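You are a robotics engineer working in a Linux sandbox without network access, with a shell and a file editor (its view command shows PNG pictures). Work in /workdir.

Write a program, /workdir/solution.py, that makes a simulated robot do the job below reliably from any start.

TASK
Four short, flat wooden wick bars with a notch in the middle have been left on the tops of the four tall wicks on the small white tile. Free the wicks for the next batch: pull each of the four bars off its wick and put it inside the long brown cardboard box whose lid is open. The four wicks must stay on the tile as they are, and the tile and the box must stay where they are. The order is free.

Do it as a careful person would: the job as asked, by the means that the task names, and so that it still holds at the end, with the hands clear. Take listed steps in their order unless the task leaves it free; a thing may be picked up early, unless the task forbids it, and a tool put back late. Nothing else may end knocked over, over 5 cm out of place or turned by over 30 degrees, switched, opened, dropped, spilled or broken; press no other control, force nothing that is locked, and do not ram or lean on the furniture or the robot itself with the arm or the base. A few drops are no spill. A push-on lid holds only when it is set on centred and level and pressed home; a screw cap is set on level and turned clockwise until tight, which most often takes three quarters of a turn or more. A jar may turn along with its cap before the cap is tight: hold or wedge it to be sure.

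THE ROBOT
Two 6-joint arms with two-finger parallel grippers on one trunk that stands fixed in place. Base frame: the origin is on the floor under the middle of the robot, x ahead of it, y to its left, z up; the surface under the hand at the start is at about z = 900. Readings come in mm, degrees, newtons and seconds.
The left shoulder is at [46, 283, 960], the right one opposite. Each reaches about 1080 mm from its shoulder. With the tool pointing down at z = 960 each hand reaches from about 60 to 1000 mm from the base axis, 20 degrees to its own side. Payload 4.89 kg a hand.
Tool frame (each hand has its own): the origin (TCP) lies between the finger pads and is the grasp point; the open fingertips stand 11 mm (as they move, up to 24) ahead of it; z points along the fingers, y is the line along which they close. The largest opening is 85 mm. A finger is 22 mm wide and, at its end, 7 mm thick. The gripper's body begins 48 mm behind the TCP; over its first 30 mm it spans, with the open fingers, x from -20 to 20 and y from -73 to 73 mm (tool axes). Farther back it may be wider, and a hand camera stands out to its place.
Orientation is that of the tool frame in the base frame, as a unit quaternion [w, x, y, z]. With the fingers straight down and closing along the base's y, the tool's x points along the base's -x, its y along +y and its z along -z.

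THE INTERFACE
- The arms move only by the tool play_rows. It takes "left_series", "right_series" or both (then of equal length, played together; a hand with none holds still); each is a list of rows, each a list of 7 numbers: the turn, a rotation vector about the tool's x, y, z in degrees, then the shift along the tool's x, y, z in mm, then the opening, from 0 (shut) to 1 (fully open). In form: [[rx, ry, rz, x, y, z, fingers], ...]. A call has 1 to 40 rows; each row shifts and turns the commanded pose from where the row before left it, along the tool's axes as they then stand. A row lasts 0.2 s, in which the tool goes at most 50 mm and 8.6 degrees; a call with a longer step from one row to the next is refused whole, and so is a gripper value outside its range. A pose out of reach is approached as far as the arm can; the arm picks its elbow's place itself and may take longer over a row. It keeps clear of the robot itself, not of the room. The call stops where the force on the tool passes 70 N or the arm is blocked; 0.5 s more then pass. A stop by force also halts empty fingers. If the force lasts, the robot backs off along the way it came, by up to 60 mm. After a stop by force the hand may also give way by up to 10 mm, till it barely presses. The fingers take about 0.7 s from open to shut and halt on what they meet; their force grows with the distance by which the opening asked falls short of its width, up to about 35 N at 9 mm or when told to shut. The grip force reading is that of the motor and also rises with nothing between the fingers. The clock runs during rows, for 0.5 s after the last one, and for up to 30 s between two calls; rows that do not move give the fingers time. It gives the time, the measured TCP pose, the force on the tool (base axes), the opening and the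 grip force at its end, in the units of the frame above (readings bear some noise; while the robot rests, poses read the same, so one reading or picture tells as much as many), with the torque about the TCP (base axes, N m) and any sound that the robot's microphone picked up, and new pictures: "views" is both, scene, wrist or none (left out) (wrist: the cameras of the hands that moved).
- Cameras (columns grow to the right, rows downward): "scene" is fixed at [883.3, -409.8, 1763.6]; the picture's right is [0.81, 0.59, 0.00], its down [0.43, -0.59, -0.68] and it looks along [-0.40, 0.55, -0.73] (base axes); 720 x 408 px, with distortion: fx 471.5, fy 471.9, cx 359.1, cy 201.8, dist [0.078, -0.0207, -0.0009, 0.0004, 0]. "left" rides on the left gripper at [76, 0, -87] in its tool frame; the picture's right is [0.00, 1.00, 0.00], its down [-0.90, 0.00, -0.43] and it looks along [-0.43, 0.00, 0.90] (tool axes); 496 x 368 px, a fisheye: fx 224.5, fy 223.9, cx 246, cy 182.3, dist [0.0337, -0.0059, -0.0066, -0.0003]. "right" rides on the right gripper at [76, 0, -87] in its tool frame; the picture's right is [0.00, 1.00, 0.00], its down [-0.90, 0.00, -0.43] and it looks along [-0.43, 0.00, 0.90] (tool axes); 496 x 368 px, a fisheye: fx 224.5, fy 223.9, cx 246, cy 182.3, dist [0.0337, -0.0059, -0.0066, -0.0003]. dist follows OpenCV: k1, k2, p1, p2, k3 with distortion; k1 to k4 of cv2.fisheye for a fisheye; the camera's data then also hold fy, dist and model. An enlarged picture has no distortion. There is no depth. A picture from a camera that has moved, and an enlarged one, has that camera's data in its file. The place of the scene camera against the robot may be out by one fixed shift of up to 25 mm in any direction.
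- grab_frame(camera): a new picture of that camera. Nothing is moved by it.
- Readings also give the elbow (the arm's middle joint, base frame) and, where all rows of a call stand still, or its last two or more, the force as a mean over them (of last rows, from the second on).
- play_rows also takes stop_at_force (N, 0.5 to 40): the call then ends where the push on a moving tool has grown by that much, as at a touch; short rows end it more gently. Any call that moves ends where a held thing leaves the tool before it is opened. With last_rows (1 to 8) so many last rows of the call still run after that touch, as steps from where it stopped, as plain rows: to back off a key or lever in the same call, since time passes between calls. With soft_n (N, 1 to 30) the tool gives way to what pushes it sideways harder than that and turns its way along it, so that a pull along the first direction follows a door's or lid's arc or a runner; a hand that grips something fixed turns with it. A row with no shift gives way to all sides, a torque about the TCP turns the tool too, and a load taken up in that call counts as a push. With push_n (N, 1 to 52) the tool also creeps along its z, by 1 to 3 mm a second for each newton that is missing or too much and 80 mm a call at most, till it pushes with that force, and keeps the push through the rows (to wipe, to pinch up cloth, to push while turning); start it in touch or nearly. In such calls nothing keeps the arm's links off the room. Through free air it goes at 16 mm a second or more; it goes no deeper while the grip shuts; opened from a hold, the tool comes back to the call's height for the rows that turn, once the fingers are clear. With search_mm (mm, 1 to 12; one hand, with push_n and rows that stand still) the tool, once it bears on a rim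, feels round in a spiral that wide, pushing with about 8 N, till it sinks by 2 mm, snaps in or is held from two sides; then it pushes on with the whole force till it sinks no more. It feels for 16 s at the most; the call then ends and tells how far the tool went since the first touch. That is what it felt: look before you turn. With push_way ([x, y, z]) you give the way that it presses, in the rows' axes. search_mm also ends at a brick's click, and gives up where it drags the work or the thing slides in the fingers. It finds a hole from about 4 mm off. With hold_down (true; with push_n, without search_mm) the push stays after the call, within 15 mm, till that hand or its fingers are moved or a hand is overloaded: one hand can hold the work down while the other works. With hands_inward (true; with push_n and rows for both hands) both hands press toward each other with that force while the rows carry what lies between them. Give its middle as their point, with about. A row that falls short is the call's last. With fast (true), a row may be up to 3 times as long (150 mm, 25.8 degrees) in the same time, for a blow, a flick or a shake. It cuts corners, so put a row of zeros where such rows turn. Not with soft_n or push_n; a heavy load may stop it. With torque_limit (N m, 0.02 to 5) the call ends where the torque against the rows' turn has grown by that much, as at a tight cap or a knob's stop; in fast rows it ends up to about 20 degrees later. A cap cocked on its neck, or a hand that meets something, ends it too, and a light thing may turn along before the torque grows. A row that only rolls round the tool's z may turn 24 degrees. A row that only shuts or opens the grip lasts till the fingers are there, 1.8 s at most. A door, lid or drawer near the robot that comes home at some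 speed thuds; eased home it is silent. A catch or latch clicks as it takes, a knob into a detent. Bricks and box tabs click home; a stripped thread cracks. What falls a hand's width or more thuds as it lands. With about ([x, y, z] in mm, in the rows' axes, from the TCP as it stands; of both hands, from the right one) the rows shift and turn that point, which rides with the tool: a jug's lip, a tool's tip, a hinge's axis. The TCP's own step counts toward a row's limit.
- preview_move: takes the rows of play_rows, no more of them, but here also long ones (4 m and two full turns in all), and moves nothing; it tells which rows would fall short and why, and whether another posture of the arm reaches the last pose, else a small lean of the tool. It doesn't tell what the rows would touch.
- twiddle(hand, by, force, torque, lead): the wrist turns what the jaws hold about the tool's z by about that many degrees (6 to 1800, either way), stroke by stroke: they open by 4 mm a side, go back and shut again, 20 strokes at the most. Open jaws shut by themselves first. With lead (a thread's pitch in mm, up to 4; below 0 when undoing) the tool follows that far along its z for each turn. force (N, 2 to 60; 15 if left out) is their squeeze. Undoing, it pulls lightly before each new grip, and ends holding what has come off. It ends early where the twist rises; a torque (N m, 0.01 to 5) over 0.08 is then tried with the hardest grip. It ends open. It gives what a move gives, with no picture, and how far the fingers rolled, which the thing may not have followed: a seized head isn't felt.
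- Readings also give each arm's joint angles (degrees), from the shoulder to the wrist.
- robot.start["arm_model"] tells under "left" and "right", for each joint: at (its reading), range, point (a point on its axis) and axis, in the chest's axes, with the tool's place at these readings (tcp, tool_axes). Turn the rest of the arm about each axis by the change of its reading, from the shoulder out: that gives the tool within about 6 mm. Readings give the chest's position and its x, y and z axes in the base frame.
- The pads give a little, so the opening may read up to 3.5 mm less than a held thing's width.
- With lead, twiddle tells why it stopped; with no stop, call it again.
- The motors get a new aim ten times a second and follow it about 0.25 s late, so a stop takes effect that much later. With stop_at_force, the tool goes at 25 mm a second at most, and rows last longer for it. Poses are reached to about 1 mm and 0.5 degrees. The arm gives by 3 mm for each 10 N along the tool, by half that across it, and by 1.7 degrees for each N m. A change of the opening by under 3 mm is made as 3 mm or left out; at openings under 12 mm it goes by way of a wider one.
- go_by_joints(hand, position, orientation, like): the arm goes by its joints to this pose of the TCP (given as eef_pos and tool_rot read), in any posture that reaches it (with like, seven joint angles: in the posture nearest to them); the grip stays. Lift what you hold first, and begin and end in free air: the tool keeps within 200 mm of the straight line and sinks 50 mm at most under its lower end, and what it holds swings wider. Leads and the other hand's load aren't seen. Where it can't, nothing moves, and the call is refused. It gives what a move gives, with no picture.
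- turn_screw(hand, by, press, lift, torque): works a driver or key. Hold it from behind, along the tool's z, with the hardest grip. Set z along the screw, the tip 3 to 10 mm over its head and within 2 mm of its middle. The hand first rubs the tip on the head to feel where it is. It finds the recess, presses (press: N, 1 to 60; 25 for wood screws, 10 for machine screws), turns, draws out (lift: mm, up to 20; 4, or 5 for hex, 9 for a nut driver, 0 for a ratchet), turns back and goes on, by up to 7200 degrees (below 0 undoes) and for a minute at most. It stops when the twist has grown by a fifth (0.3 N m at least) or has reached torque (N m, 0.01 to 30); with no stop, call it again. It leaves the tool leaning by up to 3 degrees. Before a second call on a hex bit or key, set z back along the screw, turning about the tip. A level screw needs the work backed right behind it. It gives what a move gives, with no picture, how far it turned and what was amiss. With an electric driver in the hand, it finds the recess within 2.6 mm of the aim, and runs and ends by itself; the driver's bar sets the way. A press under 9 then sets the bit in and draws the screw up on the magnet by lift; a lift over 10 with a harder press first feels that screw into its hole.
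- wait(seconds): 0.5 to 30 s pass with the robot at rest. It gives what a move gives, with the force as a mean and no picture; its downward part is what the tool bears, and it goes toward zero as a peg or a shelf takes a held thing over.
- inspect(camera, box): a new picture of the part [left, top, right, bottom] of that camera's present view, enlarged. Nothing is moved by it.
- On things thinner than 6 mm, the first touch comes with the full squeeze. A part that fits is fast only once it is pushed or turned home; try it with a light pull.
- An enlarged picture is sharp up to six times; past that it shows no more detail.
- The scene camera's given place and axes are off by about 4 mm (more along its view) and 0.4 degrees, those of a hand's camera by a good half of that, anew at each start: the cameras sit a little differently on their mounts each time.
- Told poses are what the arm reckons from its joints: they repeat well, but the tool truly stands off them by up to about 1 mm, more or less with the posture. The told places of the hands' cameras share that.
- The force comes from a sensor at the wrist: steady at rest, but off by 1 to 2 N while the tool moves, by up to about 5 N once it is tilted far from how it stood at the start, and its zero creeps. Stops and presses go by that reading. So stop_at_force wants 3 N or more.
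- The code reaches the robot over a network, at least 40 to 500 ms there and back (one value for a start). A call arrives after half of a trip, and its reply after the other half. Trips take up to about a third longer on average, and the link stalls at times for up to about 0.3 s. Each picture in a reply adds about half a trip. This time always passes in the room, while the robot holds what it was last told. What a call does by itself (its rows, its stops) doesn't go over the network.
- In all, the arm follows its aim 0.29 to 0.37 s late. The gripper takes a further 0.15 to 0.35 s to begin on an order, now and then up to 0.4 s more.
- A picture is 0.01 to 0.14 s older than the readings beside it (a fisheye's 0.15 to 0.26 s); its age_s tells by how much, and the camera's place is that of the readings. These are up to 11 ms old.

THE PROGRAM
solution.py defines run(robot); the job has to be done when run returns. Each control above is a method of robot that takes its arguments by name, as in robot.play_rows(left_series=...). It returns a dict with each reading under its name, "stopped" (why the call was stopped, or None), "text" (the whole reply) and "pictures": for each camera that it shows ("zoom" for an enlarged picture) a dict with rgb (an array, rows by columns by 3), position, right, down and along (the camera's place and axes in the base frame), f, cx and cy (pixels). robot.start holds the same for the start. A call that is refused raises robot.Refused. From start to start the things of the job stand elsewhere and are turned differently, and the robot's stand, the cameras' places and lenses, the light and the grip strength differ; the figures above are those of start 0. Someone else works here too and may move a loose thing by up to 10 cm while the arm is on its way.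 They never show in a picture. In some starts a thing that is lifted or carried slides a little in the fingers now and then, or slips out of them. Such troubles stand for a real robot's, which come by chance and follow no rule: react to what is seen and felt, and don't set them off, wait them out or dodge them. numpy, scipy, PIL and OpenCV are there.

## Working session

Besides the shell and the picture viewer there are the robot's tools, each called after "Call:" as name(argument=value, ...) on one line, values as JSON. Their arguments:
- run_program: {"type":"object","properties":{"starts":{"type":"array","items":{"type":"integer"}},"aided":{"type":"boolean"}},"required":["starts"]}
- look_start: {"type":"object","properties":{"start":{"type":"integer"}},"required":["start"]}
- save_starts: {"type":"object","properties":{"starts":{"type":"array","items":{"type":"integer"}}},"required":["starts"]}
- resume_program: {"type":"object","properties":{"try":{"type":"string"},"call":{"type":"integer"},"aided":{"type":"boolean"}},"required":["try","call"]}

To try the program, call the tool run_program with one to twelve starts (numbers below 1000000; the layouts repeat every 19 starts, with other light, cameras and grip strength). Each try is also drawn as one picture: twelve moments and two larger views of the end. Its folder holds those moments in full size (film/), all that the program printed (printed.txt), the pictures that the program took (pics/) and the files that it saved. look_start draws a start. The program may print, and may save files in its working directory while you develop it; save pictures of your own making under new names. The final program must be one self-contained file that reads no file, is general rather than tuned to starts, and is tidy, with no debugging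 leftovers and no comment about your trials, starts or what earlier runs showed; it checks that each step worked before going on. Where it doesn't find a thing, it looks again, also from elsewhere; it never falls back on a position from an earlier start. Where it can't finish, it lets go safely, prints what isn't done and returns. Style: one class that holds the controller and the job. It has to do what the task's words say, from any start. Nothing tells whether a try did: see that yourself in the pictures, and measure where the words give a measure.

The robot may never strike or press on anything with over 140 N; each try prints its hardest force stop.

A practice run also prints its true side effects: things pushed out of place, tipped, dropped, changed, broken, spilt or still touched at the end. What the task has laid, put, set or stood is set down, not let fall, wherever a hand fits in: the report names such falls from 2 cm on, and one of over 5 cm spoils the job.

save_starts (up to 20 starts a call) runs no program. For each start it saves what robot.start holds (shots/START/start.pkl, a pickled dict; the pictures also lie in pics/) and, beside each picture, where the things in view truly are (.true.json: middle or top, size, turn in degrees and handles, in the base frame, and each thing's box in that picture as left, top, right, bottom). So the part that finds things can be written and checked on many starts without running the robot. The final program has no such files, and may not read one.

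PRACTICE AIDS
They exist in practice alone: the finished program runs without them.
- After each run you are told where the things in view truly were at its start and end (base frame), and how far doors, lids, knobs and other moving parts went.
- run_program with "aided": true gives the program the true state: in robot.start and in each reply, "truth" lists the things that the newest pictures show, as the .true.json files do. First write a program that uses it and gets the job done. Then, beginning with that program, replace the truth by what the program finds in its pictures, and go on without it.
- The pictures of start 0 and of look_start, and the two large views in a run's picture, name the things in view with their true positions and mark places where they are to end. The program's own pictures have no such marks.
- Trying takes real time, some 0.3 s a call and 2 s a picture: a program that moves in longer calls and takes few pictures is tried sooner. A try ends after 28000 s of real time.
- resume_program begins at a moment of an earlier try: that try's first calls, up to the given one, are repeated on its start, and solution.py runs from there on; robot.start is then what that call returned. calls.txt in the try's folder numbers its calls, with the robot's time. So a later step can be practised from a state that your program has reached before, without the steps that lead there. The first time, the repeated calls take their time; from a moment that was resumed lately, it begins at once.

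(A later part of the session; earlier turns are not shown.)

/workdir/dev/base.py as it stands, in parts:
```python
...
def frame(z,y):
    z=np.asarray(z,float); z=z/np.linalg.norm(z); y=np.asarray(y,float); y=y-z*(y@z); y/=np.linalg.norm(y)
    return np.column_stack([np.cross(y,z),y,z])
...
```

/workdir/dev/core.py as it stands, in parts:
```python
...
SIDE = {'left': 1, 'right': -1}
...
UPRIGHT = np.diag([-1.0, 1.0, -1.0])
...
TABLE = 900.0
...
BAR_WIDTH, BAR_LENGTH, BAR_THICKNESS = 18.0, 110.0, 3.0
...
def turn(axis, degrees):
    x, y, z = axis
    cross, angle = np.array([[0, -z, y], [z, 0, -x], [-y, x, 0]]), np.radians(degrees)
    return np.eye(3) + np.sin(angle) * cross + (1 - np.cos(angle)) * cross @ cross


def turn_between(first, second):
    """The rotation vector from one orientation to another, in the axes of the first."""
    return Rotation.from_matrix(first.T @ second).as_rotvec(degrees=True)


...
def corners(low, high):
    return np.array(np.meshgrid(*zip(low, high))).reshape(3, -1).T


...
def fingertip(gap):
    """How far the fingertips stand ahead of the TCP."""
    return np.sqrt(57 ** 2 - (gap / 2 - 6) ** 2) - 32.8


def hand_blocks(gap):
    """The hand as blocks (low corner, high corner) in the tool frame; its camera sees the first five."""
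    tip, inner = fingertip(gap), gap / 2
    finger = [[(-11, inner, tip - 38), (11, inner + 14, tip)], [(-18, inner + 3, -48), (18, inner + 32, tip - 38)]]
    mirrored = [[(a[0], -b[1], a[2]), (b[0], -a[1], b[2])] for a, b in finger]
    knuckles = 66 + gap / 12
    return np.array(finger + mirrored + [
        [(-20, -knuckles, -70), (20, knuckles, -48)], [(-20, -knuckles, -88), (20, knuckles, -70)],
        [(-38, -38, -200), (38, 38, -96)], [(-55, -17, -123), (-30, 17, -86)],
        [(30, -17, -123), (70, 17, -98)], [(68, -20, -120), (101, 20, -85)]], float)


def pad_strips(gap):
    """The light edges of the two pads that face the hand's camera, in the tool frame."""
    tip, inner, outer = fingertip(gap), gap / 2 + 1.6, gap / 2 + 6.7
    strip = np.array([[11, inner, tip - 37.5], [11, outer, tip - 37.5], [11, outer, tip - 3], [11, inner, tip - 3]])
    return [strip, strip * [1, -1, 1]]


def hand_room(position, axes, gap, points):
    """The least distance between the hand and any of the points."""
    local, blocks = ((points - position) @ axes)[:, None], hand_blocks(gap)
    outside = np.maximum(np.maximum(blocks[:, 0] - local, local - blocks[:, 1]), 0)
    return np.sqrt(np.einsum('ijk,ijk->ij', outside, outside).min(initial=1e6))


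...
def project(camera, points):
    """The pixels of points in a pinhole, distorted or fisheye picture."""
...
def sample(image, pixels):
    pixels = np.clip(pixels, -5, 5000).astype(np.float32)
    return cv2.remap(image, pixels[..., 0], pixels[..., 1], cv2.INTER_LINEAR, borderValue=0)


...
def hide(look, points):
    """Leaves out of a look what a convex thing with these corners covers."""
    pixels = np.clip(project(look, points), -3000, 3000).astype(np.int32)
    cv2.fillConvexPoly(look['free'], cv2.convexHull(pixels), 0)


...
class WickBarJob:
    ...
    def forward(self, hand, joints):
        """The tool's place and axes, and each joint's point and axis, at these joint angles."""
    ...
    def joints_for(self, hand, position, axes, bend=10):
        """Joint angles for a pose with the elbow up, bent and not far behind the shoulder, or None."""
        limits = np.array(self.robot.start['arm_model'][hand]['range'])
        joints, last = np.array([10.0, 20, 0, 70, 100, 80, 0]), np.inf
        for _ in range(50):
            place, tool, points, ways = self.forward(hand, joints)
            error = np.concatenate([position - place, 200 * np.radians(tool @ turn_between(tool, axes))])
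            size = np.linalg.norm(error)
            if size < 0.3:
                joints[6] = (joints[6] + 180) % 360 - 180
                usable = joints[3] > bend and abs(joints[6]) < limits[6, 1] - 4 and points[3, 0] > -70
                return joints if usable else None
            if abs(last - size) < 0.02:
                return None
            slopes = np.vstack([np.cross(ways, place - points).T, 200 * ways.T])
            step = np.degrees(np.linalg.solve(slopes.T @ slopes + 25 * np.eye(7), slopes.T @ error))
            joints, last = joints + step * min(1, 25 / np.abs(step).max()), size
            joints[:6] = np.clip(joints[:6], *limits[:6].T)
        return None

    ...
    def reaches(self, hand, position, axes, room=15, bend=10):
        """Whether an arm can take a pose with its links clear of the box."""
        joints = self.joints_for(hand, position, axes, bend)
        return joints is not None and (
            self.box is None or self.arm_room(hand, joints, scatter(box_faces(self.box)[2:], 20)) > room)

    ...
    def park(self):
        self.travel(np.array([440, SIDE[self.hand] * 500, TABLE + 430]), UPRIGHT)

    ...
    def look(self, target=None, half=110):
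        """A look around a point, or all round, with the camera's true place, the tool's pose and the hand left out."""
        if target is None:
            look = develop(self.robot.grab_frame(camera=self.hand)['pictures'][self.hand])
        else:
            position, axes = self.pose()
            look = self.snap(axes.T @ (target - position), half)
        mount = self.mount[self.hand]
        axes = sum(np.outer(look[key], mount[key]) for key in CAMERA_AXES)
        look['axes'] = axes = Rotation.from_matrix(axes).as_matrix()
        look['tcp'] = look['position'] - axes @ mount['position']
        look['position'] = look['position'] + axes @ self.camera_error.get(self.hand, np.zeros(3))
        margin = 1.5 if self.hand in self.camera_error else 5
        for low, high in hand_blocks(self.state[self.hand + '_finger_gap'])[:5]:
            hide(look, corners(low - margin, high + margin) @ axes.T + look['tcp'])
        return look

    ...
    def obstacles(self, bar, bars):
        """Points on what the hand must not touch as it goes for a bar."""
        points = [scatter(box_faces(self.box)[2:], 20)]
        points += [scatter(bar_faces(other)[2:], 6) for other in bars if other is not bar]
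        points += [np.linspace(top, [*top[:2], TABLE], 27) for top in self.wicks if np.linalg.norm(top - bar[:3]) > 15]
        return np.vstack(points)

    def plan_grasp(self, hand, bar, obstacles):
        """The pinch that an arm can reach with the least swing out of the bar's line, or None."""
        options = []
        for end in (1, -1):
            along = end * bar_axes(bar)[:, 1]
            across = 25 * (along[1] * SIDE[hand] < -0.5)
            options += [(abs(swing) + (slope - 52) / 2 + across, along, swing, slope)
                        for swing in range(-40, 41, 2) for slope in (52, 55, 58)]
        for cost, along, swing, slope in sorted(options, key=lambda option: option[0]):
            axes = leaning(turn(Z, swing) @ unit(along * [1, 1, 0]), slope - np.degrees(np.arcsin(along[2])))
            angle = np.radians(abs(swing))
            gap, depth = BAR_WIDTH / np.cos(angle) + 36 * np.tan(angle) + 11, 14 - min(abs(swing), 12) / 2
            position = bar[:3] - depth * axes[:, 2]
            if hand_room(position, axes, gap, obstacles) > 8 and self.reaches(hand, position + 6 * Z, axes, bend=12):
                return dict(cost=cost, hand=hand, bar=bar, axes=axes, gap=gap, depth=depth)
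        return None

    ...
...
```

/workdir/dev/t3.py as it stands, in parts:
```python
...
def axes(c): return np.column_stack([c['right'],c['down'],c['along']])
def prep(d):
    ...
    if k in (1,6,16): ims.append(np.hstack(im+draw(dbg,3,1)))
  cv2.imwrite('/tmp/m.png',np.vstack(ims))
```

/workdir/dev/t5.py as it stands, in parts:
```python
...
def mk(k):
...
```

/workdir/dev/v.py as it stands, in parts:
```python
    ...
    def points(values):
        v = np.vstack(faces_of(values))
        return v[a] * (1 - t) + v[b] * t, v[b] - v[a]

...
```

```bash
                return self.go(self.pose()[0] + 6 * Z, step=3) and self.back_off()
            self.set_gap(grasp['gap'])
        self.held = None
        self.back_off()
        return False

    # ------------------------------------------------------------ setting a bar down

    def see_held(self, look):
        """Takes the bar's seat in the fingers from a look, and leaves the bar out of that look."""
        fits = []
        for pitch in (0, -8, 8, -16, 16):
            axes = turn(Y, pitch)
            seat = carried(self.held, self.held[:3] - axes @ self.held[:3], axes)
            fits.append(fit_bar(look, carried(seat, look['tcp'], look['axes'])))
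            if fits[-1][1] > 0.8:
                break
        bar, share = max(fits, key=lambda fit: fit[1])
        if share > 0.5:
            self.held = carried(bar, -look['axes'].T @ look['tcp'], look['axes'].T)
        hide(look, bar_corners(carried(self.held, look['tcp'], look['axes']), 4))
        return share > 0.5

    def plan_release(self, hand, held):
        """The tool's pose that stands a held bar on the box's floor with the most room, or None."""
        if held is None:
            held = np.array([0, 0, 12, 90, -52, 0])
        frame, walls = turn(Z, self.box[3]), scatter(box_faces(self.box)[2:], 6)
        walls = walls[walls[:, 2] > self.box[2] + 60]
        inner = np.array([BOX_LENGTH, BOX_WIDTH]) / 2 - BOX_WALL
        options = []
        for skew in (0, 6, -6, 12, -12):
            for pitch in (0, 4, -4, 8, 12):
                tool = turn(Z, 90 + skew) @ UPRIGHT @ turn(Y, pitch)
                ends = bar_corners(held) @ tool.T
                for aside in (0, -3, -6):
                    local = np.array([12 * (-1) ** self.boxed, aside, BOX_WALL]) - [*ends.mean(0)[:2], ends[:, 2].min()]
                    position, axes = self.box[:3] + frame @ local, frame @ tool
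                    room = min((inner - np.abs(ends + local)[:, :2]).min(), hand_room(position, axes, 28, walls), 10)
                    options.append((room - (abs(skew) + abs(pitch) + abs(aside)) / 12, room, position, axes))
        for _, room, position, axes in sorted(options, key=lambda option: -option[0]):
            top = np.array([*position[:2], CARRY_LEVEL])
            if room > 2 and all(self.joints_for(hand, place, axes) is not None for place in (position, top)):
                return position, axes
        return None

    def hover_over_box(self):
        """Carries the bar over the box, wherever that now stands, and gives the pose to release it in."""
        for attempt in range(6):
            release = self.plan_release(self.hand, self.held)
            if release is None:
                raise RuntimeError('the bar cannot be lowered into the box')
            position, axes = release
            if not self.travel(np.array([*position[:2], CARRY_LEVEL]), axes):
                return None
            look = self.look(np.array([*self.box[:2], TABLE + 190]), 150)
            self.see_held(look)
            if self.see_box(look):
                release = self.plan_release(self.hand, self.held)
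                if release is not None and np.linalg.norm(release[0] - position) < 30:
                    return release
            else:
                boxes = spot_boxes(self.scene(), self.box[:2], (240, 240))
                if boxes:
                    self.box = boxes[attempt % len(boxes) // 2][1]
        raise RuntimeError('the box was lost from sight')

    def place(self):
        """Stands the held bar on the box's floor and lets go; tells whether the bar got there."""
        for _ in range(3):
            release = self.hover_over_box()
            if release is None:
                return False
            position, axes = release
            top = np.array([*position[:2], CARRY_LEVEL])
            if not (self.go(top, axes) and self.go(position + (BOX_HEIGHT + 15) * Z, axes)):
                return False
            self.move(position + 30 * Z, axes, step=5, stop_at_force=5)
            if self.holding() and self.pose()[0][2] < position[2] + 33:
                self.move(position - 2 * Z, axes, step=3, stop_at_force=3.5)
            if not self.holding() or self.pose()[0][2] < position[2] + 22:
                self.held = None
                self.set_gap(27)
                self.go(top, step=20)
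                return True
            if not self.go(top, step=20):
                return False
        raise RuntimeError('something keeps the bar from the floor of the box')

    # ------------------------------------------------------------ the job

    def work(self):
        scene = develop(self.robot.start['pictures']['scene'])
        sites = self.bar_sites(scene)
        self.use('left' if not sites or sites[0][1] > -50 else 'right')
        self.find_box(scene)
        bars = self.find_bars(sites)
        for _ in range(3 * BAR_COUNT):
            if not bars:
                break
            grasp = self.choose_grasp(bars)
            if grasp is None:
                raise RuntimeError('no bar that is left can be reached safely')
            self.use(grasp['hand'])
            if self.hand not in self.camera_error:
                bars = self.bars_at(self.site, len(bars))
                continue
            if self.pick(grasp) and self.place():
                self.boxed += 1
                bars = [bar for bar in bars if bar is not grasp['bar']]
            else:
                self.held = None
                bars = self.bars_at(self.site, len(bars))

    def run(self):
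        try:
            self.work()
        except (RuntimeError, self.robot.Refused) as trouble:
            print('Stopped:', trouble)
        print(f'{self.boxed} of {BAR_COUNT} bars are in the box.')


def run(robot):
    WickBarJob(robot).run()
E
cat > dev/tail.py <<'E'


import time as _time
np.set_printoptions(precision=1, suppress=True, linewidth=200)
VERBOSE = True
def say(*a):
    if VERBOSE: print(*a)
class Dev(WickBarJob):
    def play(s, rows, hand=None, **o):
        ok = super().play(rows, hand, **o)
        if not ok and not (o and 'changed by as much' in s.state['stopped']): print('  STOP', s.state['clock'], s.pose(hand)[0], s.state[(hand or s.hand) + '_finger_gap'], s.state['stopped'][:150])
        snd = [v for k, v in s.state.items() if 'sound' in k and v]
        if snd: print('  SOUND', s.state['clock'], snd); [s.state.pop(k) for k in list(s.state) if 'sound' in k]
        return ok
    def find_box(s, scene):
        super().find_box(scene); say('box', s.box, s.state['clock'])
    def bars_at(s, site, expected):
        b = super().bars_at(site, expected); say('bars', len(b), s.hand, s.camera_error.get(s.hand), s.state['clock'], [np.round(x[[0, 1, 2, 4]]).astype(int).tolist() for x in b]); return b
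    def line_up(s, g):
        t = s.state['clock']; ok = super().line_up(g)
        print(' grasp', s.hand, g['bar'][:2].round(), 'cost', g['cost'], ok, None if s.held is None else s.held[:3].round(2), 'q4', s.state[s.hand + '_joint angles'][3], 't', s.state['clock'], end=' ')
        return ok
    def pick(s, g):
        ok = super().pick(g); print('->', ok, s.state[s.hand + '_finger_gap']); return ok
    def see_held(s, look):
        ok = super().see_held(look); say('  held', ok, s.held); return ok
    def see_box(s, look):
        ok = super().see_box(look); say('  seebox', ok, s.box); return ok
    def set_gap(s, gap):
        if gap == 27: say('  release at', s.pose()[0], s.state['clock'])
        super().set_gap(gap)
def run(robot):
    Dev(robot).run()
E
cat > dev/t5.py <<'E'
import sys,pickle,time; sys.path.insert(0,'dev')
from core import *
from t4 import tbox,truth
np.set_printoptions(precision=1,suppress=True,linewidth=200)
class R: pass
def mk(k):
    r=R(); r.start=pickle.load(open(f'shots/{k}/start.pkl','rb')); j=WickBarJob(r); j.box=tbox(k); return j
if __name__=='__main__':
  j=mk(3); pts=scatter(box_faces(j.box)[2:],10)
  for q in ([2.1,58.9,0,28.9,91,33.5,94.2],[9.1,65.2,0,20.5,105.1,35.3,113.5],[3,67.2,0,17.3,106.1,35.7,116.1]): print('room',j.arm_room('right',q,pts))
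  for k in range(19):
    j=mk(k); T=sorted([t for t in truth(k) if t['name']=='wooden wick bar'],key=lambda t:t['centre'][0])
    bars=[np.array([*t['centre'],0,t['tilt'],0.]) for t in T]; j.wicks=[b[:3] for b in bars]; j.hand='left'; out=[]
    t0=time.time()
    while bars:
        g=j.choose_grasp(bars)
        if g is None: out.append('NONE'); break
        j.hand=g['hand']; bars=[b for b in bars if b is not g['bar']]
        q=j.joints_for(j.hand,g['bar'][:3]-g['axes'][:,2]*g['depth'],g['axes'])
        out.append(f"{j.hand[0]}{g['bar'][:2].astype(int)} c{g['cost']} r{j.arm_room(j.hand,q,scatter(box_faces(j.box)[2:],10)):.0f}")
    t1=time.time(); rel=j.plan_release('left',None); t2=time.time()
    print(k,' | '.join(out),round(t1-t0,1),round(t2-t1,2),rel and (turn(Z,j.box[3]).T@(rel[0]-j.box[:3]),turn_between(turn(Z,j.box[3]+90)@UPRIGHT,rel[1])),j.plan_release('right',None) is not None)
E
python3 dev/t5.py
```

```text
room 58.814231815348194
room 5.931993722005771
room 7.811332563679869
0 l[810  11] c10.0 r126 | l[871  24] c0.0 r92 | NONE 1.3 0.05 (array([12. , -3.8, 61.4]), array([ 0., -4.,  0.])) True
1 l[810 -39] c10.0 r248 | l[871 -26] c0.0 r193 | NONE 1.3 0.05 (array([12. , -3.8, 61.4]), array([-0., -4., -0.])) True
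2 l[860 -39] c10.0 r187 | l[921 -26] c7.0 r160 | NONE 1.4 0.05 (array([12. , -3.8, 61.4]), array([ 0., -4., -0.])) True
3 l[910 -39] c10.0 r282 | l[971 -26] c25.0 r271 | NONE 3.4 0.06 (array([11.9, -3.8, 61.4]), array([ 0.2, -4. ,  6. ])) True
4 l[810  61] c10.0 r213 | l[871  74] c0.0 r199 | NONE 1.3 0.05 (array([12. , -3.8, 61.4]), array([ 0., -4.,  0.])) True
5 l[810 111] c10.0 r106 | l[871 124] c0.0 r96 | NONE 1.3 0.05 (array([12. , -3.8, 61.4]), array([ 0., -4., -0.])) True
6 l[910  11] c10.0 r111 | l[971  24] c19.0 r71 | NONE 3.3 0.05 (array([12. , -3.8, 61.4]), array([ 0., -4.,  0.])) True
7 l[860  11] c10.0 r262 | l[921  24] c4.0 r227 | NONE 1.4 0.05 (array([12. , -3.8, 61.4]), array([ 0., -4.,  0.])) True
8 l[810  61] c10.0 r287 | l[871  74] c0.0 r279 | NONE 1.3 0.05 (array([12. , -3.8, 61.4]), array([ 0., -4.,  0.])) True
9 l[810 111] c10.0 r276 | l[871 124] c0.0 r241 | NONE 1.2 0.05 (array([12. , -3.8, 61.4]), array([ 0., -4.,  0.])) True
10 l[810  61] c10.0 r135 | l[871  74] c0.0 r96 | NONE 1.2 0.05 (array([12. , -3.8, 61.4]), array([ 0., -4.,  0.])) True
11 l[910 161] c10.0 r56 | l[971 174] c13.0 r29 | NONE 3.3 0.05 (array([12. , -3.8, 61.4]), array([ 0., -4.,  0.])) True
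12 l[860 111] c10.0 r162 | l[921 124] c0.0 r142 | NONE 1.3 0.06 (array([12. , -3.8, 61.4]), array([-0., -4., -0.])) True
13 l[810 -39] c10.0 r161 | l[871 -26] c0.0 r94 | NONE 1.4 0.06 (array([12. , -3.8, 61.4]), array([ 0., -4.,  0.])) True
14 l[810 161] c10.0 r255 | l[871 174] c0.0 r244 | NONE 1.3 0.05 (array([12. , -3.8, 61.4]), array([ 0., -4.,  0.])) True
15 l[810 111] c10.0 r169 | l[871 124] c0.0 r138 | NONE 1.4 0.07 (array([12.2, -0.8, 61.4]), array([ -0.4,  -4. , -12. ])) True
16 l[810  61] c10.0 r204 | l[871  74] c0.0 r158 | NONE 1.3 0.05 (array([12. , -3.8, 61.4]), array([ 0., -4., -0.])) True
17 l[910  61] c10.0 r233 | l[971  74] c15.0 r204 | NONE 3.7 0.06 (array([12. , -3.8, 61.4]), array([-0., -4., -0.])) True
18 l[860 111] c10.0 r205 | l[921 124] c0.0 r185 | NONE 1.3 0.05 (array([12. , -3.8, 61.4]), array([-0., -4., -0.])) True
```

```bash
cd /workdir; cat > /tmp/a.py <<'E'
import sys; sys.path.insert(0,'dev')
from t3 import *
d=pickle.load(open('runs/010_start16/data.pkl','rb')); L,off,q=prep(d)
ims=[]
for tag,y0 in (('C',10),('pads',32)):
  for x in (7.5,13.5):
    l=L[tag]; p,R=l['tool']; s=7
    ys=np.arange(y0,y0+55,1/s); zs=np.arange(30,-62,-1/s)
    g=np.stack(np.broadcast_arrays(x,-ys[None],zs[:,None]),-1)@R.T+p
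    im=sample(l['rgb'],project(l,g)); im=(255*(im[...,::-1]/255.)**.55).astype(np.uint8).copy()
    for y in range(10,90,10):
        if y>=y0: cv2.line(im,((y-y0)*s,0),((y-y0)*s,900),(255,255,0),1); cv2.putText(im,str(y),((y-y0)*s+2,12),0,.4,(0,0,255))
    for z in range(-60,30,10): cv2.line(im,(0,(30-z)*s),(900,(30-z)*s),(255,255,0),1); cv2.putText(im,str(z),(2,(30-z)*s-2),0,.4,(0,0,255))
    ims.append(im)
cv2.imwrite('/tmp/m.png',np.hstack(ims))
E
python3 /tmp/a.py; ls runs/002_start0/pics runs/003_start0/pics | head -40
```

```text
runs/002_start0/pics:
000_left.json
000_left.png
000_right.json
000_right.png
000_scene.json
000_scene.png

runs/003_start0/pics:
000_left.json
000_left.png
000_right.json
000_right.png
000_scene.json
000_scene.png
001_zoom.json
001_zoom.png
```

View /tmp/m.png

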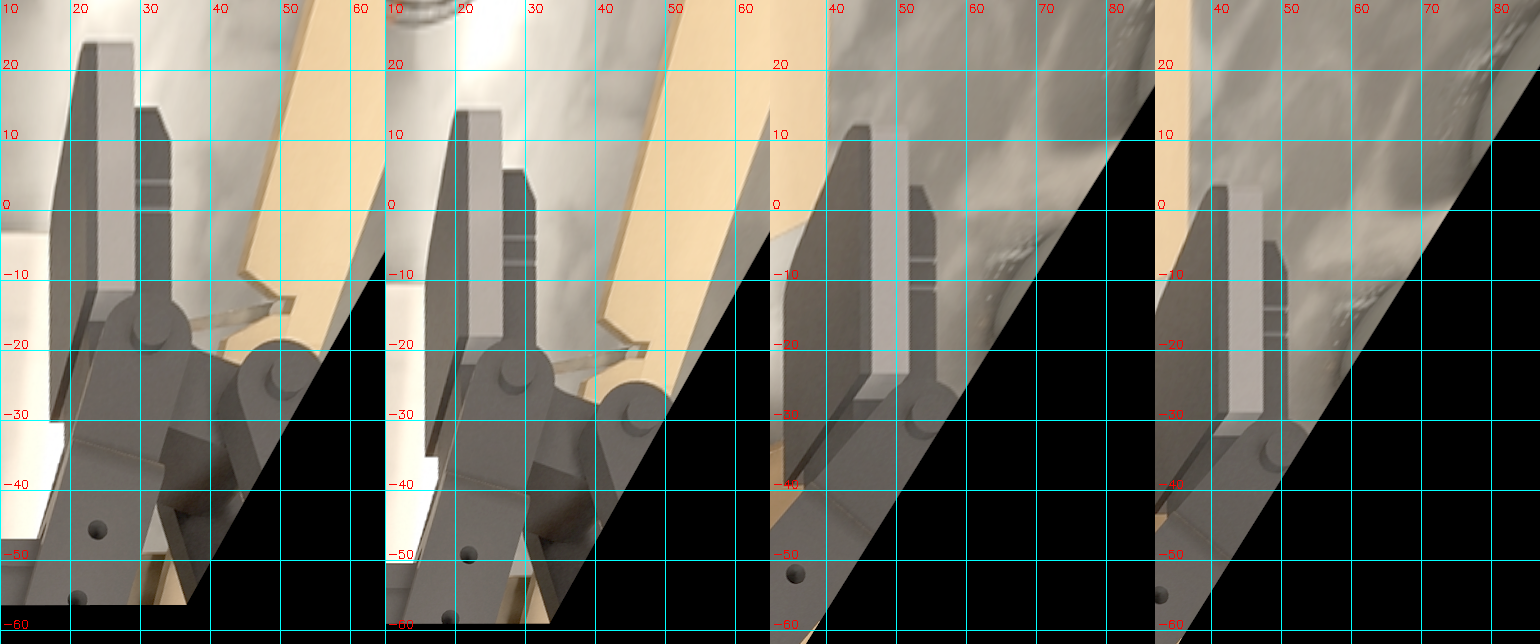

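```bash
cd /workdir; python3 - <<'E'
s=open('dev/core.py').read()
a=s.index('def hand_blocks'); b=s.index('def pad_strips')
s=s[:a]+'''def hand_blocks(gap):
    """The hand as blocks (low corner, high corner) in the tool frame."""
    tip, pad, knuckle = fingertip(gap), gap / 2, 66 + gap / 12
    finger = [(11, pad, pad + 7, tip - 38, tip), (8, pad + 7, pad + 16, tip - 45, tip - 8),
              (8, pad + 7, pad + 25, tip - 45, tip - 24), (14, pad, pad + 14, tip - 58, tip - 38),
              (14, pad, pad + 34, -48, tip - 45), (20, 6, pad + 8, -48, tip - 58)]
    blocks = [[(-x, near, rear), (x, far, front)] for x, near, far, rear, front in finger]
    blocks += [[(-x, -far, rear), (x, -near, front)] for x, near, far, rear, front in finger]
    body = [[(-20, -knuckle, -70), (20, knuckle, -48)], [(-20, -knuckle, -88), (20, knuckle, -70)],
            [(-38, -38, -200), (38, 38, -96)], [(-55, -17, -123), (-30, 17, -86)]]
    camera = [[(30, -17, -123), (70, 17, -98)], [(68, -20, -120), (101, 20, -85)]]
    return np.array(blocks + body + camera, float)


'''+s[b:]
s=s.replace("""        for low, high in hand_blocks(self.state[self.hand + '_finger_gap'])[:5]:
            hide(look, corners(low - margin, high + margin) @ axes.T + look['tcp'])
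""","""        for low, high in hand_blocks(self.state[self.hand + '_finger_gap']):
            if high[2] > -60:
                hide(look, corners(low - margin, high + margin) @ axes.T + look['tcp'])
""")
a=s.index("            gap, depth = BAR_WIDTH"); b=s.index("        return None\n\n    def choose_grasp")
s=s[:a]+'''            gap = BAR_WIDTH / np.cos(angle) + 36 * np.tan(angle) + 11
            depths = [depth for depth in (8, 10, 12, 14, 16) if depth >= 14 - abs(swing) / 2
                      and hand_room(bar[:3] - depth * axes[:, 2], axes, gap, obstacles) > 5]
            if depths and self.reaches(hand, bar[:3] - depths[0] * axes[:, 2] + 6 * Z, axes, bend=12):
                return dict(cost=cost, hand=hand, bar=bar, axes=axes, gap=gap, depth=depths[0])
'''+s[b:]
open('dev/core.py','w').write(s)
s=open('dev/t5.py').read()
s=s.replace("c{g['cost']} r","c{g['cost']} d{g['depth']} h{hand_room(g['bar'][:3]-g['axes'][:,2]*g['depth'],g['axes'],g['gap'],j.obstacles(g['bar'],bars)):.0f} r").replace(",rel and (turn(Z,j.box[3]).T@(rel[0]-j.box[:3]),turn_between(turn(Z,j.box[3]+90)@UPRIGHT,rel[1])),j.plan_release('right',None) is not None","")
open('dev/t5.py','w').write(s)
E
python3 dev/t5.py
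```

```text
room 58.814231815348194
room 5.931993722005771
room 7.811332563679869
0 l[810  11] c0.0 d14 h10 r119 | l[871  24] c0.0 d14 h17 r92 | r[815 117] c12.0 d16 h5 r138 | r[865 119] c0.0 d14 h17 r80 3.0 0.11
1 l[810 -39] c0.0 d14 h10 r238 | l[871 -26] c0.0 d14 h17 r193 | r[815  67] c12.0 d16 h5 r31 | l[865  69] c0.0 d14 h19 r240 3.8 0.13
2 l[860 -39] c0.0 d14 h10 r176 | l[921 -26] c7.0 d12 h14 r160 | r[865  67] c12.0 d16 h5 r42 | l[915  69] c0.0 d14 h19 r189 4.0 0.09
3 l[910 -39] c5.0 d14 h7 r280 | l[915  67] c24.0 d16 h5 r354 | r[971 -26] c14.0 d8 h7 r17 | l[965  69] c13.0 d10 h9 r316 8.7 0.13
4 l[810  61] c0.0 d14 h10 r209 | l[871  74] c0.0 d14 h17 r199 | l[815 167] c24.0 d16 h5 r236 | l[865 169] c0.0 d14 h19 r225 3.7 0.1
5 l[810 111] c0.0 d14 h10 r103 | l[871 124] c0.0 d14 h17 r96 | r[815 217] c12.0 d16 h5 r80 | r[865 219] c9.0 d12 h10 r58 3.1 0.13
6 l[910  11] c1.5 d14 h9 r84 | l[915 117] c24.0 d16 h5 r167 | l[971  24] c19.0 d8 h14 r71 | l[965 119] c11.0 d10 h10 r108 7.1 0.1
7 l[860  11] c0.0 d14 h10 r257 | l[921  24] c4.0 d12 h18 r227 | l[865 117] c24.0 d16 h5 r286 | l[915 119] c0.0 d14 h19 r271 4.3 0.12
8 l[810  61] c0.0 d14 h10 r285 | l[871  74] c0.0 d14 h17 r279 | l[815 167] c24.0 d16 h5 r299 | l[865 169] c0.0 d14 h19 r294 3.8 0.1
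9 l[810 111] c0.0 d14 h10 r267 | l[871 124] c0.0 d14 h17 r241 | l[815 217] c24.0 d16 h5 r291 | l[865 219] c0.0 d14 h19 r263 3.3 0.12
10 l[810  61] c0.0 d14 h10 r125 | l[871  74] c0.0 d14 h17 r96 | r[815 167] c12.0 d16 h5 r74 | r[865 169] c0.0 d14 h17 r39 2.9 0.08
11 l[910 161] c0.0 d14 h10 r31 | l[971 174] c13.0 d10 h15 r29 | l[915 267] c24.0 d16 h5 r97 | l[965 269] c10.0 d10 h9 r58 9.8 0.12
12 l[860 111] c0.0 d14 h10 r153 | l[921 124] c0.0 d14 h17 r142 | r[865 217] c12.0 d16 h5 r17 | l[915 219] c0.0 d14 h19 r172 5.8 0.1
13 l[810 -39] c0.0 d14 h10 r145 | l[871 -26] c0.0 d14 h17 r94 | r[815  67] c12.0 d16 h5 r128 | r[865  69] c0.0 d14 h17 r84 3.2 0.13
14 l[810 161] c0.0 d14 h10 r252 | l[871 174] c0.0 d14 h17 r244 | l[815 267] c24.0 d16 h5 r265 | l[865 269] c0.0 d14 h19 r257 3.8 0.1
15 l[810 111] c0.0 d14 h10 r160 | l[871 124] c0.0 d14 h17 r138 | r[815 217] c12.0 d16 h5 r70 | l[865 219] c0.0 d14 h19 r164 3.7 0.13
16 l[810  61] c0.0 d14 h10 r192 | l[871  74] c0.0 d14 h17 r158 | r[815 167] c12.0 d16 h5 r65 | l[865 169] c0.0 d14 h19 r182 3.0 0.08
17 l[910  61] c0.0 d14 h10 r213 | l[971  74] c15.0 d8 h14 r204 | l[915 167] c24.0 d16 h5 r278 | l[965 169] c9.5 d10 h10 r238 9.1 0.12
18 l[860 111] c0.0 d14 h10 r199 | l[921 124] c0.0 d14 h17 r185 | l[865 217] c24.0 d16 h5 r221 | l[915 219] c0.0 d14 h19 r207 3.8 0.08
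```

```bash
cd /workdir; python3 - <<'E'
s=open('dev/core.py').read()
s=s.replace("""    finger = [(11, pad, pad + 7, tip - 38, tip), (8, pad + 7, pad + 16, tip - 45, tip - 8),
              (8, pad + 7, pad + 25, tip - 45, tip - 24), (14, pad, pad + 14, tip - 58, tip - 38),
              (14, pad, pad + 34, -48, tip - 45), (20, 6, pad + 8, -48, tip - 58)]
""","""    finger = [(11, pad, pad + 7, tip - 38, tip), (14, pad, pad + 14, tip - 58, tip - 38),
              (14, pad, pad + 34, -48, tip - 45), (20, 6, pad + 8, -48, tip - 58)]
    finger += [(8, pad + 7, pad + 14 + 3 * i, tip - 45, tip - 8 - 7 * i) for i in range(5)]
""")
s=s.replace("36 * np.tan(angle) + 11","36 * np.tan(angle) + 9.5").replace("axes, gap, obstacles) > 5]","axes, gap, obstacles) > 4.5]")
open('dev/core.py','w').write(s)
E
python3 dev/t5.py; cat dev/core.py dev/tail.py > solution.py
```

```text
room 58.814231815348194
room 5.931993722005771
room 7.811332563679869
0 l[810  11] c0.0 d14 h11 r119 | l[815 117] c0.0 d14 h6 r131 | l[871  24] c0.0 d14 h17 r92 | l[865 119] c0.0 d14 h20 r119 1.4 0.17
1 l[810 -39] c0.0 d14 h11 r238 | l[815  67] c0.0 d14 h6 r264 | l[871 -26] c0.0 d14 h17 r193 | l[865  69] c0.0 d14 h20 r240 1.4 0.17
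2 l[860 -39] c0.0 d14 h11 r176 | l[865  67] c0.0 d14 h6 r208 | l[921 -26] c7.0 d12 h15 r160 | l[915  69] c0.0 d14 h20 r189 2.0 0.17
3 l[910 -39] c5.0 d14 h7 r280 | l[915  67] c0.0 d14 h6 r318 | r[971 -26] c14.0 d8 h8 r17 | l[965  69] c13.0 d10 h13 r316 7.8 0.16
4 l[810  61] c0.0 d14 h11 r209 | l[815 167] c0.0 d14 h6 r230 | l[871  74] c0.0 d14 h17 r199 | l[865 169] c0.0 d14 h20 r225 1.3 0.17
5 l[810 111] c0.0 d14 h11 r103 | l[815 217] c0.0 d14 h6 r110 | l[871 124] c0.0 d14 h17 r96 | l[865 219] c0.0 d14 h20 r108 1.4 0.17
6 l[910  11] c1.5 d14 h9 r84 | l[915 117] c0.0 d14 h6 r121 | l[971  24] c19.0 d8 h13 r71 | l[965 119] c11.0 d10 h14 r108 7.2 0.17
7 l[860  11] c0.0 d14 h11 r257 | l[865 117] c0.0 d14 h6 r279 | l[921  24] c4.0 d12 h18 r227 | l[915 119] c0.0 d14 h20 r271 1.5 0.16
8 l[810  61] c0.0 d14 h11 r285 | l[815 167] c0.0 d14 h6 r297 | l[871  74] c0.0 d14 h17 r279 | l[865 169] c0.0 d14 h20 r294 1.3 0.15
9 l[810 111] c0.0 d14 h11 r267 | l[815 217] c0.0 d14 h6 r278 | l[871 124] c0.0 d14 h17 r241 | l[865 219] c0.0 d14 h20 r263 1.3 0.15
10 l[810  61] c0.0 d14 h11 r125 | l[815 167] c0.0 d14 h6 r132 | l[871  74] c0.0 d14 h17 r96 | l[865 169] c0.0 d14 h20 r115 1.3 0.16
11 l[910 161] c0.0 d14 h11 r31 | l[915 267] c0.0 d14 h6 r61 | l[971 174] c13.0 d10 h15 r29 | l[965 269] c10.0 d10 h13 r58 6.2 0.16
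12 l[860 111] c0.0 d14 h11 r153 | l[865 217] c0.0 d14 h6 r178 | l[921 124] c0.0 d14 h17 r142 | l[915 219] c0.0 d14 h20 r172 1.4 0.17
13 l[810 -39] c0.0 d14 h11 r145 | l[815  67] c0.0 d14 h6 r181 | l[871 -26] c0.0 d14 h17 r94 | l[865  69] c0.0 d14 h20 r150 1.3 0.16
14 l[810 161] c0.0 d14 h11 r252 | l[815 267] c0.0 d14 h6 r261 | l[871 174] c0.0 d14 h17 r244 | l[865 269] c0.0 d14 h20 r257 1.4 0.17
15 l[810 111] c0.0 d14 h11 r160 | l[815 217] c0.0 d14 h6 r177 | l[871 124] c0.0 d14 h17 r138 | l[865 219] c0.0 d14 h20 r164 1.4 0.2
16 l[810  61] c0.0 d14 h11 r192 | l[815 167] c0.0 d14 h6 r203 | l[871  74] c0.0 d14 h17 r158 | l[865 169] c0.0 d14 h20 r182 1.4 0.15
17 l[910  61] c0.0 d14 h11 r213 | l[915 167] c0.0 d14 h6 r249 | l[971  74] c15.0 d8 h14 r204 | l[965 169] c9.5 d10 h14 r238 6.5 0.17
18 l[860 111] c0.0 d14 h11 r199 | l[865 217] c0.0 d14 h6 r213 | l[921 124] c0.0 d14 h17 r185 | l[915 219] c0.0 d14 h20 r207 1.4 0.16
```

Call:
run_program(starts=[0])

```text
start 0: the program ran to its end; ended at 5 s after 1 calls; force stops 0; side effects: none; picture: runs/011_start0/film.png
truly, at the start (base frame, mm): wooden wick bar middle [810.0, 11.0, 1058.0], turned -90.0 degrees; two-jar gift box middle [303.0, 25.0, 969.0], turned -88.0 degrees; wooden wick bar middle [871.0, 24.0, 1058.0], turned -90.0 degrees; wooden wick bar middle [815.0, 117.0, 1058.0], turned -90.0 degrees; wooden wick bar middle [865.0, 119.0, 1058.0], turned -90.0 degrees; two-jar gift box lid middle [384.0, 28.0, 1083.0], turned to 125.0 degrees (shut 0.0, open 125.0); small gift box lid middle [597.0, 325.0, 949.0], turned to -0.0 degrees (shut 0.0, open 125.0); candle snuffer middle [485.0, 210.0, 920.0], turned -90.0 degrees; small gift box middle [600.0, 325.0, 924.0], turned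 -90.0 degrees; snuffer bell middle [485.0, 90.0, 914.0], turned to 0.2 degrees (shut 0.0, open 85.0); plastic wax spatula middle [575.0, 30.0, 906.0], turned -90.0 degrees; candle tin middle [662.0, 80.0, 918.0], turned -90.0 degrees; lighter button middle [485.0, -58.0, 923.0], slid to -0.0 (shut 0.0, open 4.0); long candle lighter middle [485.0, -91.0, 910.0], turned -90.0 degrees; tabbed wick middle [815.0, 117.0, 982.0], turned -90.0 degrees; tall gift box lid middle [896.0, 315.0, 1039.0], turned to -0.0 degrees (shut 0.0, open 125.0)
truly, at the end (base frame, mm): wooden wick bar middle [810.0, 11.0, 1058.0], turned -90.0 degrees; two-jar gift box middle [303.0, 25.0, 969.0], turned -88.0 degrees; wooden wick bar middle [871.0, 24.0, 1058.0], turned -90.0 degrees; wooden wick bar middle [815.0, 117.0, 1058.0], turned -90.0 degrees; wooden wick bar middle [865.0, 119.0, 1058.0], turned -90.0 degrees; two-jar gift box lid middle [384.0, 28.0, 1083.0], turned to 125.0 degrees (shut 0.0, open 125.0); small gift box lid middle [597.0, 325.0, 949.0], turned to -0.0 degrees (shut 0.0, open 125.0); candle snuffer middle [485.0, 210.0, 920.0], turned -90.0 degrees; large star knob middle [726.0, -468.0, 1188.0], turned to 0.0 degrees (shut 0.0, open 180.0); small gift box middle [600.0, 325.0, 924.0], turned -90.0 degrees; snuffer bell middle [485.0, 90.0, 914.0], turned to 0.2 degrees (shut 0.0, open 85.0); probe arm middle [747.0, -574.0, 1181.0], slid to 25.0 (shut 25.0, open 0.0); temperature probe middle [747.0, -586.0, 1123.0], turned -90.0 degrees; plastic wax spatula middle [575.0, 30.0, 906.0], turned -90.0 degrees; candle tin middle [662.0, 80.0, 918.0], turned -90.0 degrees; glass jar middle [508.0, -560.0, 964.0], turned -90.0 degrees
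truly, parts that move: two-jar gift box lid turns from 0 (shut) to 125 (open) degrees: 125 at the start, 125 to 125 on the way, 125 at the end; small gift box lid turns from 0 (shut) to 125 (open) degrees: -0 at the start, -0 to -0 on the way, -0 at the end; snuffer bell turns from 0 (shut) to 85 (open) degrees: 0.2 at the start, 0.2 to 0.2 on the way, 0.2 at the end; lighter button slides from 0 (shut) to 4 (open) mm: -0 at the start, -0 to -0 on the way, -0 at the end; tall gift box lid turns from 0 (shut) to 125 (open) degrees: -0 at the start, -0 to -0 on the way, -0 at the end; probe arm slides from 25 (shut) to 0 (open) mm: 25 at the start, 25 to 25 on the way, 25 at the end; large star knob turns from 0 (shut) to 180 (open) degrees: 0 at the start, 0 to 0 on the way, 0 at the end
  STOP 5.1 [ 437.5 -482.2 1328.4] 85.1 stopped in row 12 (right hand): the arm was blocked (upper arm on something outside); the commanded pose is now the measured one
Stopped: the right arm did not get through: stopped in row 12 (right hand): the arm was blocked (upper arm on something outside); the commanded pose is now the measured one
0 of 4 bars are in the box.
```

```bash
cd /workdir; cat > /tmp/a.py <<'E'
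import sys; sys.path.insert(0,'dev')
from t5 import *
j=mk(0); q=j.joints_for('right',np.array([437.5,-482.2,1328.4]),UPRIGHT); print(q, j.forward('right',q)[2][:4])
E
python3 /tmp/a.py; ls runs/011_start0/film; python3 - <<'E'
from PIL import Image
import glob
fs=sorted(glob.glob('/workdir/runs/011_start0/film/*.png')); print(Image.open(fs[-1]).size)
a=Image.open(sorted(glob.glob('/workdir/runs/010_start1/film/*.png'))[3]); b=Image.open(fs[-1])
im=Image.new('RGB',(1440,816)); im.paste(a.crop((180,0,540,204)).resize((720,408),Image.LANCZOS),(0,0)); im.paste(b,(720,0))
im.paste(Image.open('/workdir/runs/010_start1/pics/010_zoom.png').crop((0,0,496,280)).resize((720,408)),(0,408)); im.paste(Image.open('/workdir/runs/011_start0/film.png').crop((640,600,1280,1000)),(720,408)); im.save('/tmp/m.png')
E
```

```text
[-29.8 -11.2   0.   71.6  60.4  90.  -29.8] [[  59.9 -420.1  959.9]
 [ 128.6 -300.4  959.9]
 [ 128.6 -300.4  959.9]
 [  -8.1 -373.  1376.8]]
00_0s.png
01_0s.png
02_0s.png
03_5s.png
04_5s.png
05_5s.png
06_5s.png
07_5s.png
08_5s.png
09_5s.png
10_5s.png
11_5s.png
(640, 400)
```

View /tmp/m.png

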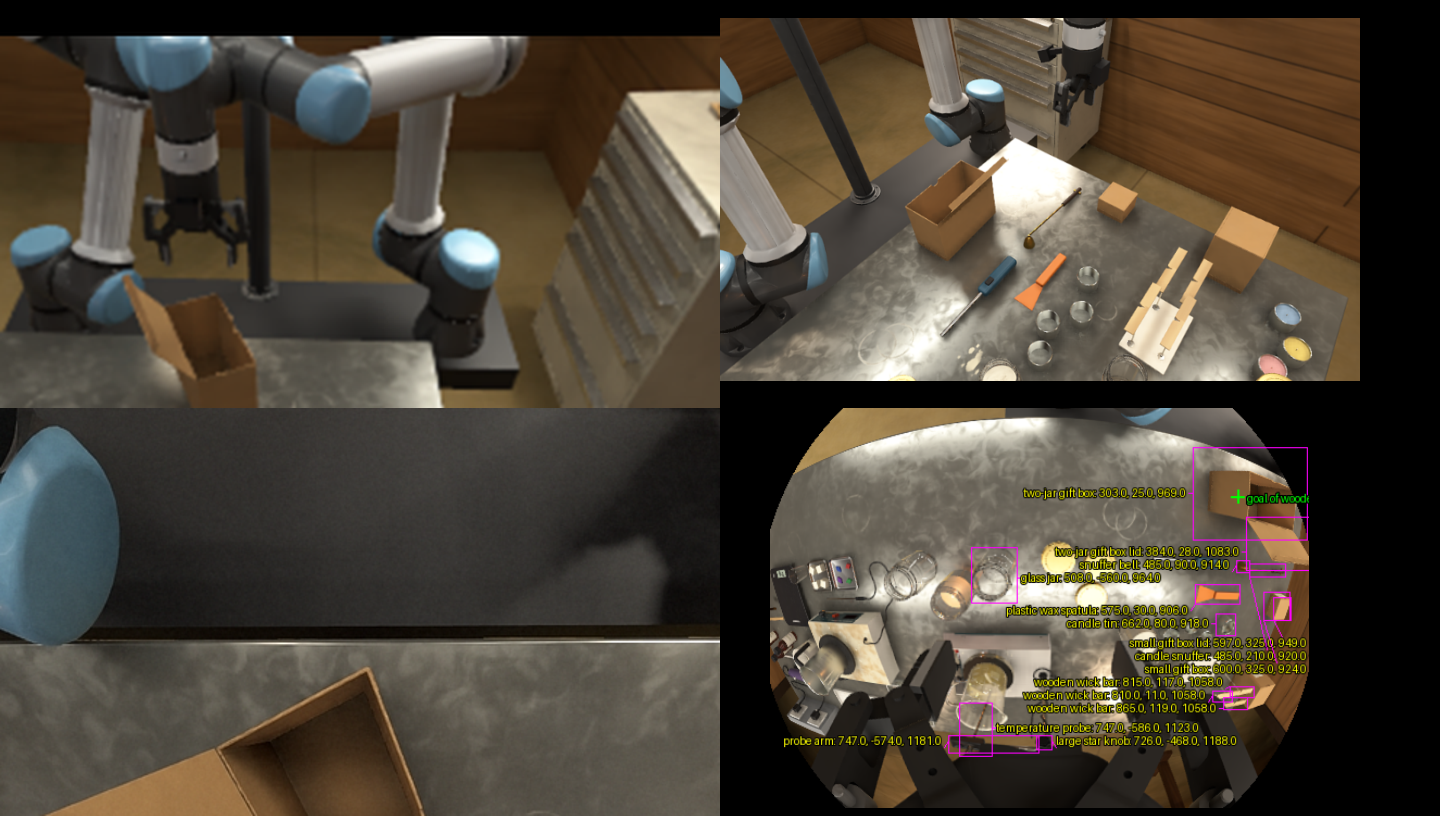

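```bash
cd /workdir; python3 - <<'E'
s=open('dev/core.py').read()
s=s.replace(" and points[3, 0] > -70\n"," and joints[0] > -23\n")
s=s.replace("Joint angles for a pose with the elbow up, bent and not far behind the shoulder, or None.","Joint angles for a pose with the elbow up and bent and the shoulder off the table's edge, or None.")
s=s.replace("np.array([440, SIDE[self.hand] * 500, TABLE + 430])","np.array([440, SIDE[self.hand] * 415, TABLE + 450])")
open('dev/core.py','w').write(s)
E
cat dev/core.py dev/tail.py > solution.py
```

```text
(no output)
```

Call:
run_program(starts=[0])

```text
start 0: the program ran to its end; ended at 196 s after 87 calls; force stops 0; side effects: none; picture: runs/012_start0/film.png
truly, at the start (base frame, mm): wooden wick bar middle [810.0, 11.0, 1058.0], turned -90.0 degrees; two-jar gift box middle [303.0, 25.0, 969.0], turned -88.0 degrees; wooden wick bar middle [871.0, 24.0, 1058.0], turned -90.0 degrees; wooden wick bar middle [815.0, 117.0, 1058.0], turned -90.0 degrees; wooden wick bar middle [865.0, 119.0, 1058.0], turned -90.0 degrees; two-jar gift box lid middle [384.0, 28.0, 1083.0], turned to 125.0 degrees (shut 0.0, open 125.0); small gift box lid middle [597.0, 325.0, 949.0], turned to -0.0 degrees (shut 0.0, open 125.0); candle snuffer middle [485.0, 210.0, 920.0], turned -90.0 degrees; small gift box middle [600.0, 325.0, 924.0], turned -90.0 degrees; snuffer bell middle [485.0, 90.0, 914.0], turned to 0.2 degrees (shut 0.0, open 85.0); plastic wax spatula middle [575.0, 30.0, 906.0], turned -90.0 degrees; candle tin middle [662.0, 80.0, 918.0], turned -90.0 degrees; lighter button middle [485.0, -58.0, 923.0], slid to -0.0 (shut 0.0, open 4.0); long candle lighter middle [485.0, -91.0, 910.0],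 turned -90.0 degrees; tabbed wick middle [815.0, 117.0, 982.0], turned -90.0 degrees; tall gift box lid middle [896.0, 315.0, 1039.0], turned to -0.0 degrees (shut 0.0, open 125.0)
truly, at the end (base frame, mm): wooden wick bar middle [304.0, 7.0, 935.0], turned -178.0 degrees; two-jar gift box middle [304.0, 24.0, 969.0], turned -88.0 degrees; wooden wick bar middle [304.0, 10.0, 939.0], turned 180.0 degrees; wooden wick bar middle [303.0, 36.0, 935.0], turned -177.0 degrees; wooden wick bar middle [303.0, 34.0, 939.0], turned -178.0 degrees; two-jar gift box lid middle [384.0, 28.0, 1083.0], turned to 125.0 degrees (shut 0.0, open 125.0); large star knob middle [726.0, -468.0, 1188.0], turned to 0.0 degrees (shut 0.0, open 180.0); snuffer bell middle [485.0, 90.0, 914.0], turned to 0.2 degrees (shut 0.0, open 85.0); lighter button middle [485.0, -58.0, 923.0], slid to -0.0 (shut 0.0, open 4.0); long candle lighter middle [485.0, -91.0, 910.0], turned -90.0 degrees; boss head middle [756.0, -463.0, 1183.0], slid to 40.0 (shut 40.0, open 60.0); probe arm middle [747.0, -574.0, 1181.0], slid to 25.0 (shut 25.0, open 0.0); temperature probe middle [747.0, -586.0, 1123.0], turned -90.0 degrees; plastic wax spatula middle [575.0, 30.0, 906.0], turned -90.0 degrees; candle snuffer middle [485.0, 210.0, 920.0], turned -90.0 degrees; probe cord middle [767.0, -477.0, 1088.0]
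truly, parts that move: two-jar gift box lid turns from 0 (shut) to 125 (open) degrees: 125 at the start, 125 to 125 on the way, 125 at the end; small gift box lid turns from 0 (shut) to 125 (open) degrees: -0 at the start, -0 to -0 on the way, -0 at the end; snuffer bell turns from 0 (shut) to 85 (open) degrees: 0.2 at the start, 0.2 to 0.2 on the way, 0.2 at the end; lighter button slides from 0 (shut) to 4 (open) mm: -0 at the start, -0 to -0 on the way, -0 at the end; tall gift box lid turns from 0 (shut) to 125 (open) degrees: -0 at the start, -0 to -0 on the way, -0 at the end; probe arm slides from 25 (shut) to 0 (open) mm: 25 at the start, 25 to 25 on the way, 25 at the end; large star knob turns from 0 (shut) to 180 (open) degrees: 0 at the start, 0 to 0 on the way, 0 at the end; boss head slides from 40 (shut) to 60 (open) mm: 40 at the start, 40 to 40 on the way, 40 at the end
  seebox True [304.8  22.2 899.1 272.1 125.6]
box [304.8  22.2 899.1 272.1 125.6] 11.9
bars 4 left [-0.3  2.4  0.6] 20.5 [[816, 117, 1059, 4], [872, 24, 1057, 5], [810, 13, 1060, 5], [865, 119, 1058, 4]]
 grasp left [810.  13.] cost 0.0 True [-0.2  0.2 14.9] q4 56.5 t 30.8 -> True 18.1
  held True [  2.1   0.5  16.4  88.6 -56.4 178.7]
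  seebox True [304.9  24.9 898.3 272.2 122.3]
  release at [306.8  12.4 965.8] 56.7
 grasp left [816. 117.] cost 0.0 True [ 0.6  0.1 14.1] q4 60.7 t 74.2 -> True 18.1
  held True [  4.6  -0.1  14.1  89.9 -57.9 178.7]
  seebox True [305.   24.6 898.  272.1 124.4]
  release at [304.5  36.3 964.1] 100.2
 grasp left [872.  24.] cost 0.0 True [ 0.   0.3 13.3] q4 37.4 t 119.8 -> True 18.1
  held False [   0.     0.3   13.3   89.8  -52.3 -174.6]
  seebox True [305.1  23.8 897.6 272.2 122.1]
  release at [300.5  11.  977.2] 145.1
 grasp left [865. 119.] cost 0.0 True [-0.  -0.1 13.6] q4 45.7 t 164.2 -> True 18.1
  held True [   4.4    0.7   13.7   87.9  -58.2 -178.6]
  seebox True [305.   23.6 897.5 272.1 124.3]
  release at [305.   34.9 977.9] 190.0
4 of 4 bars are in the box.
```

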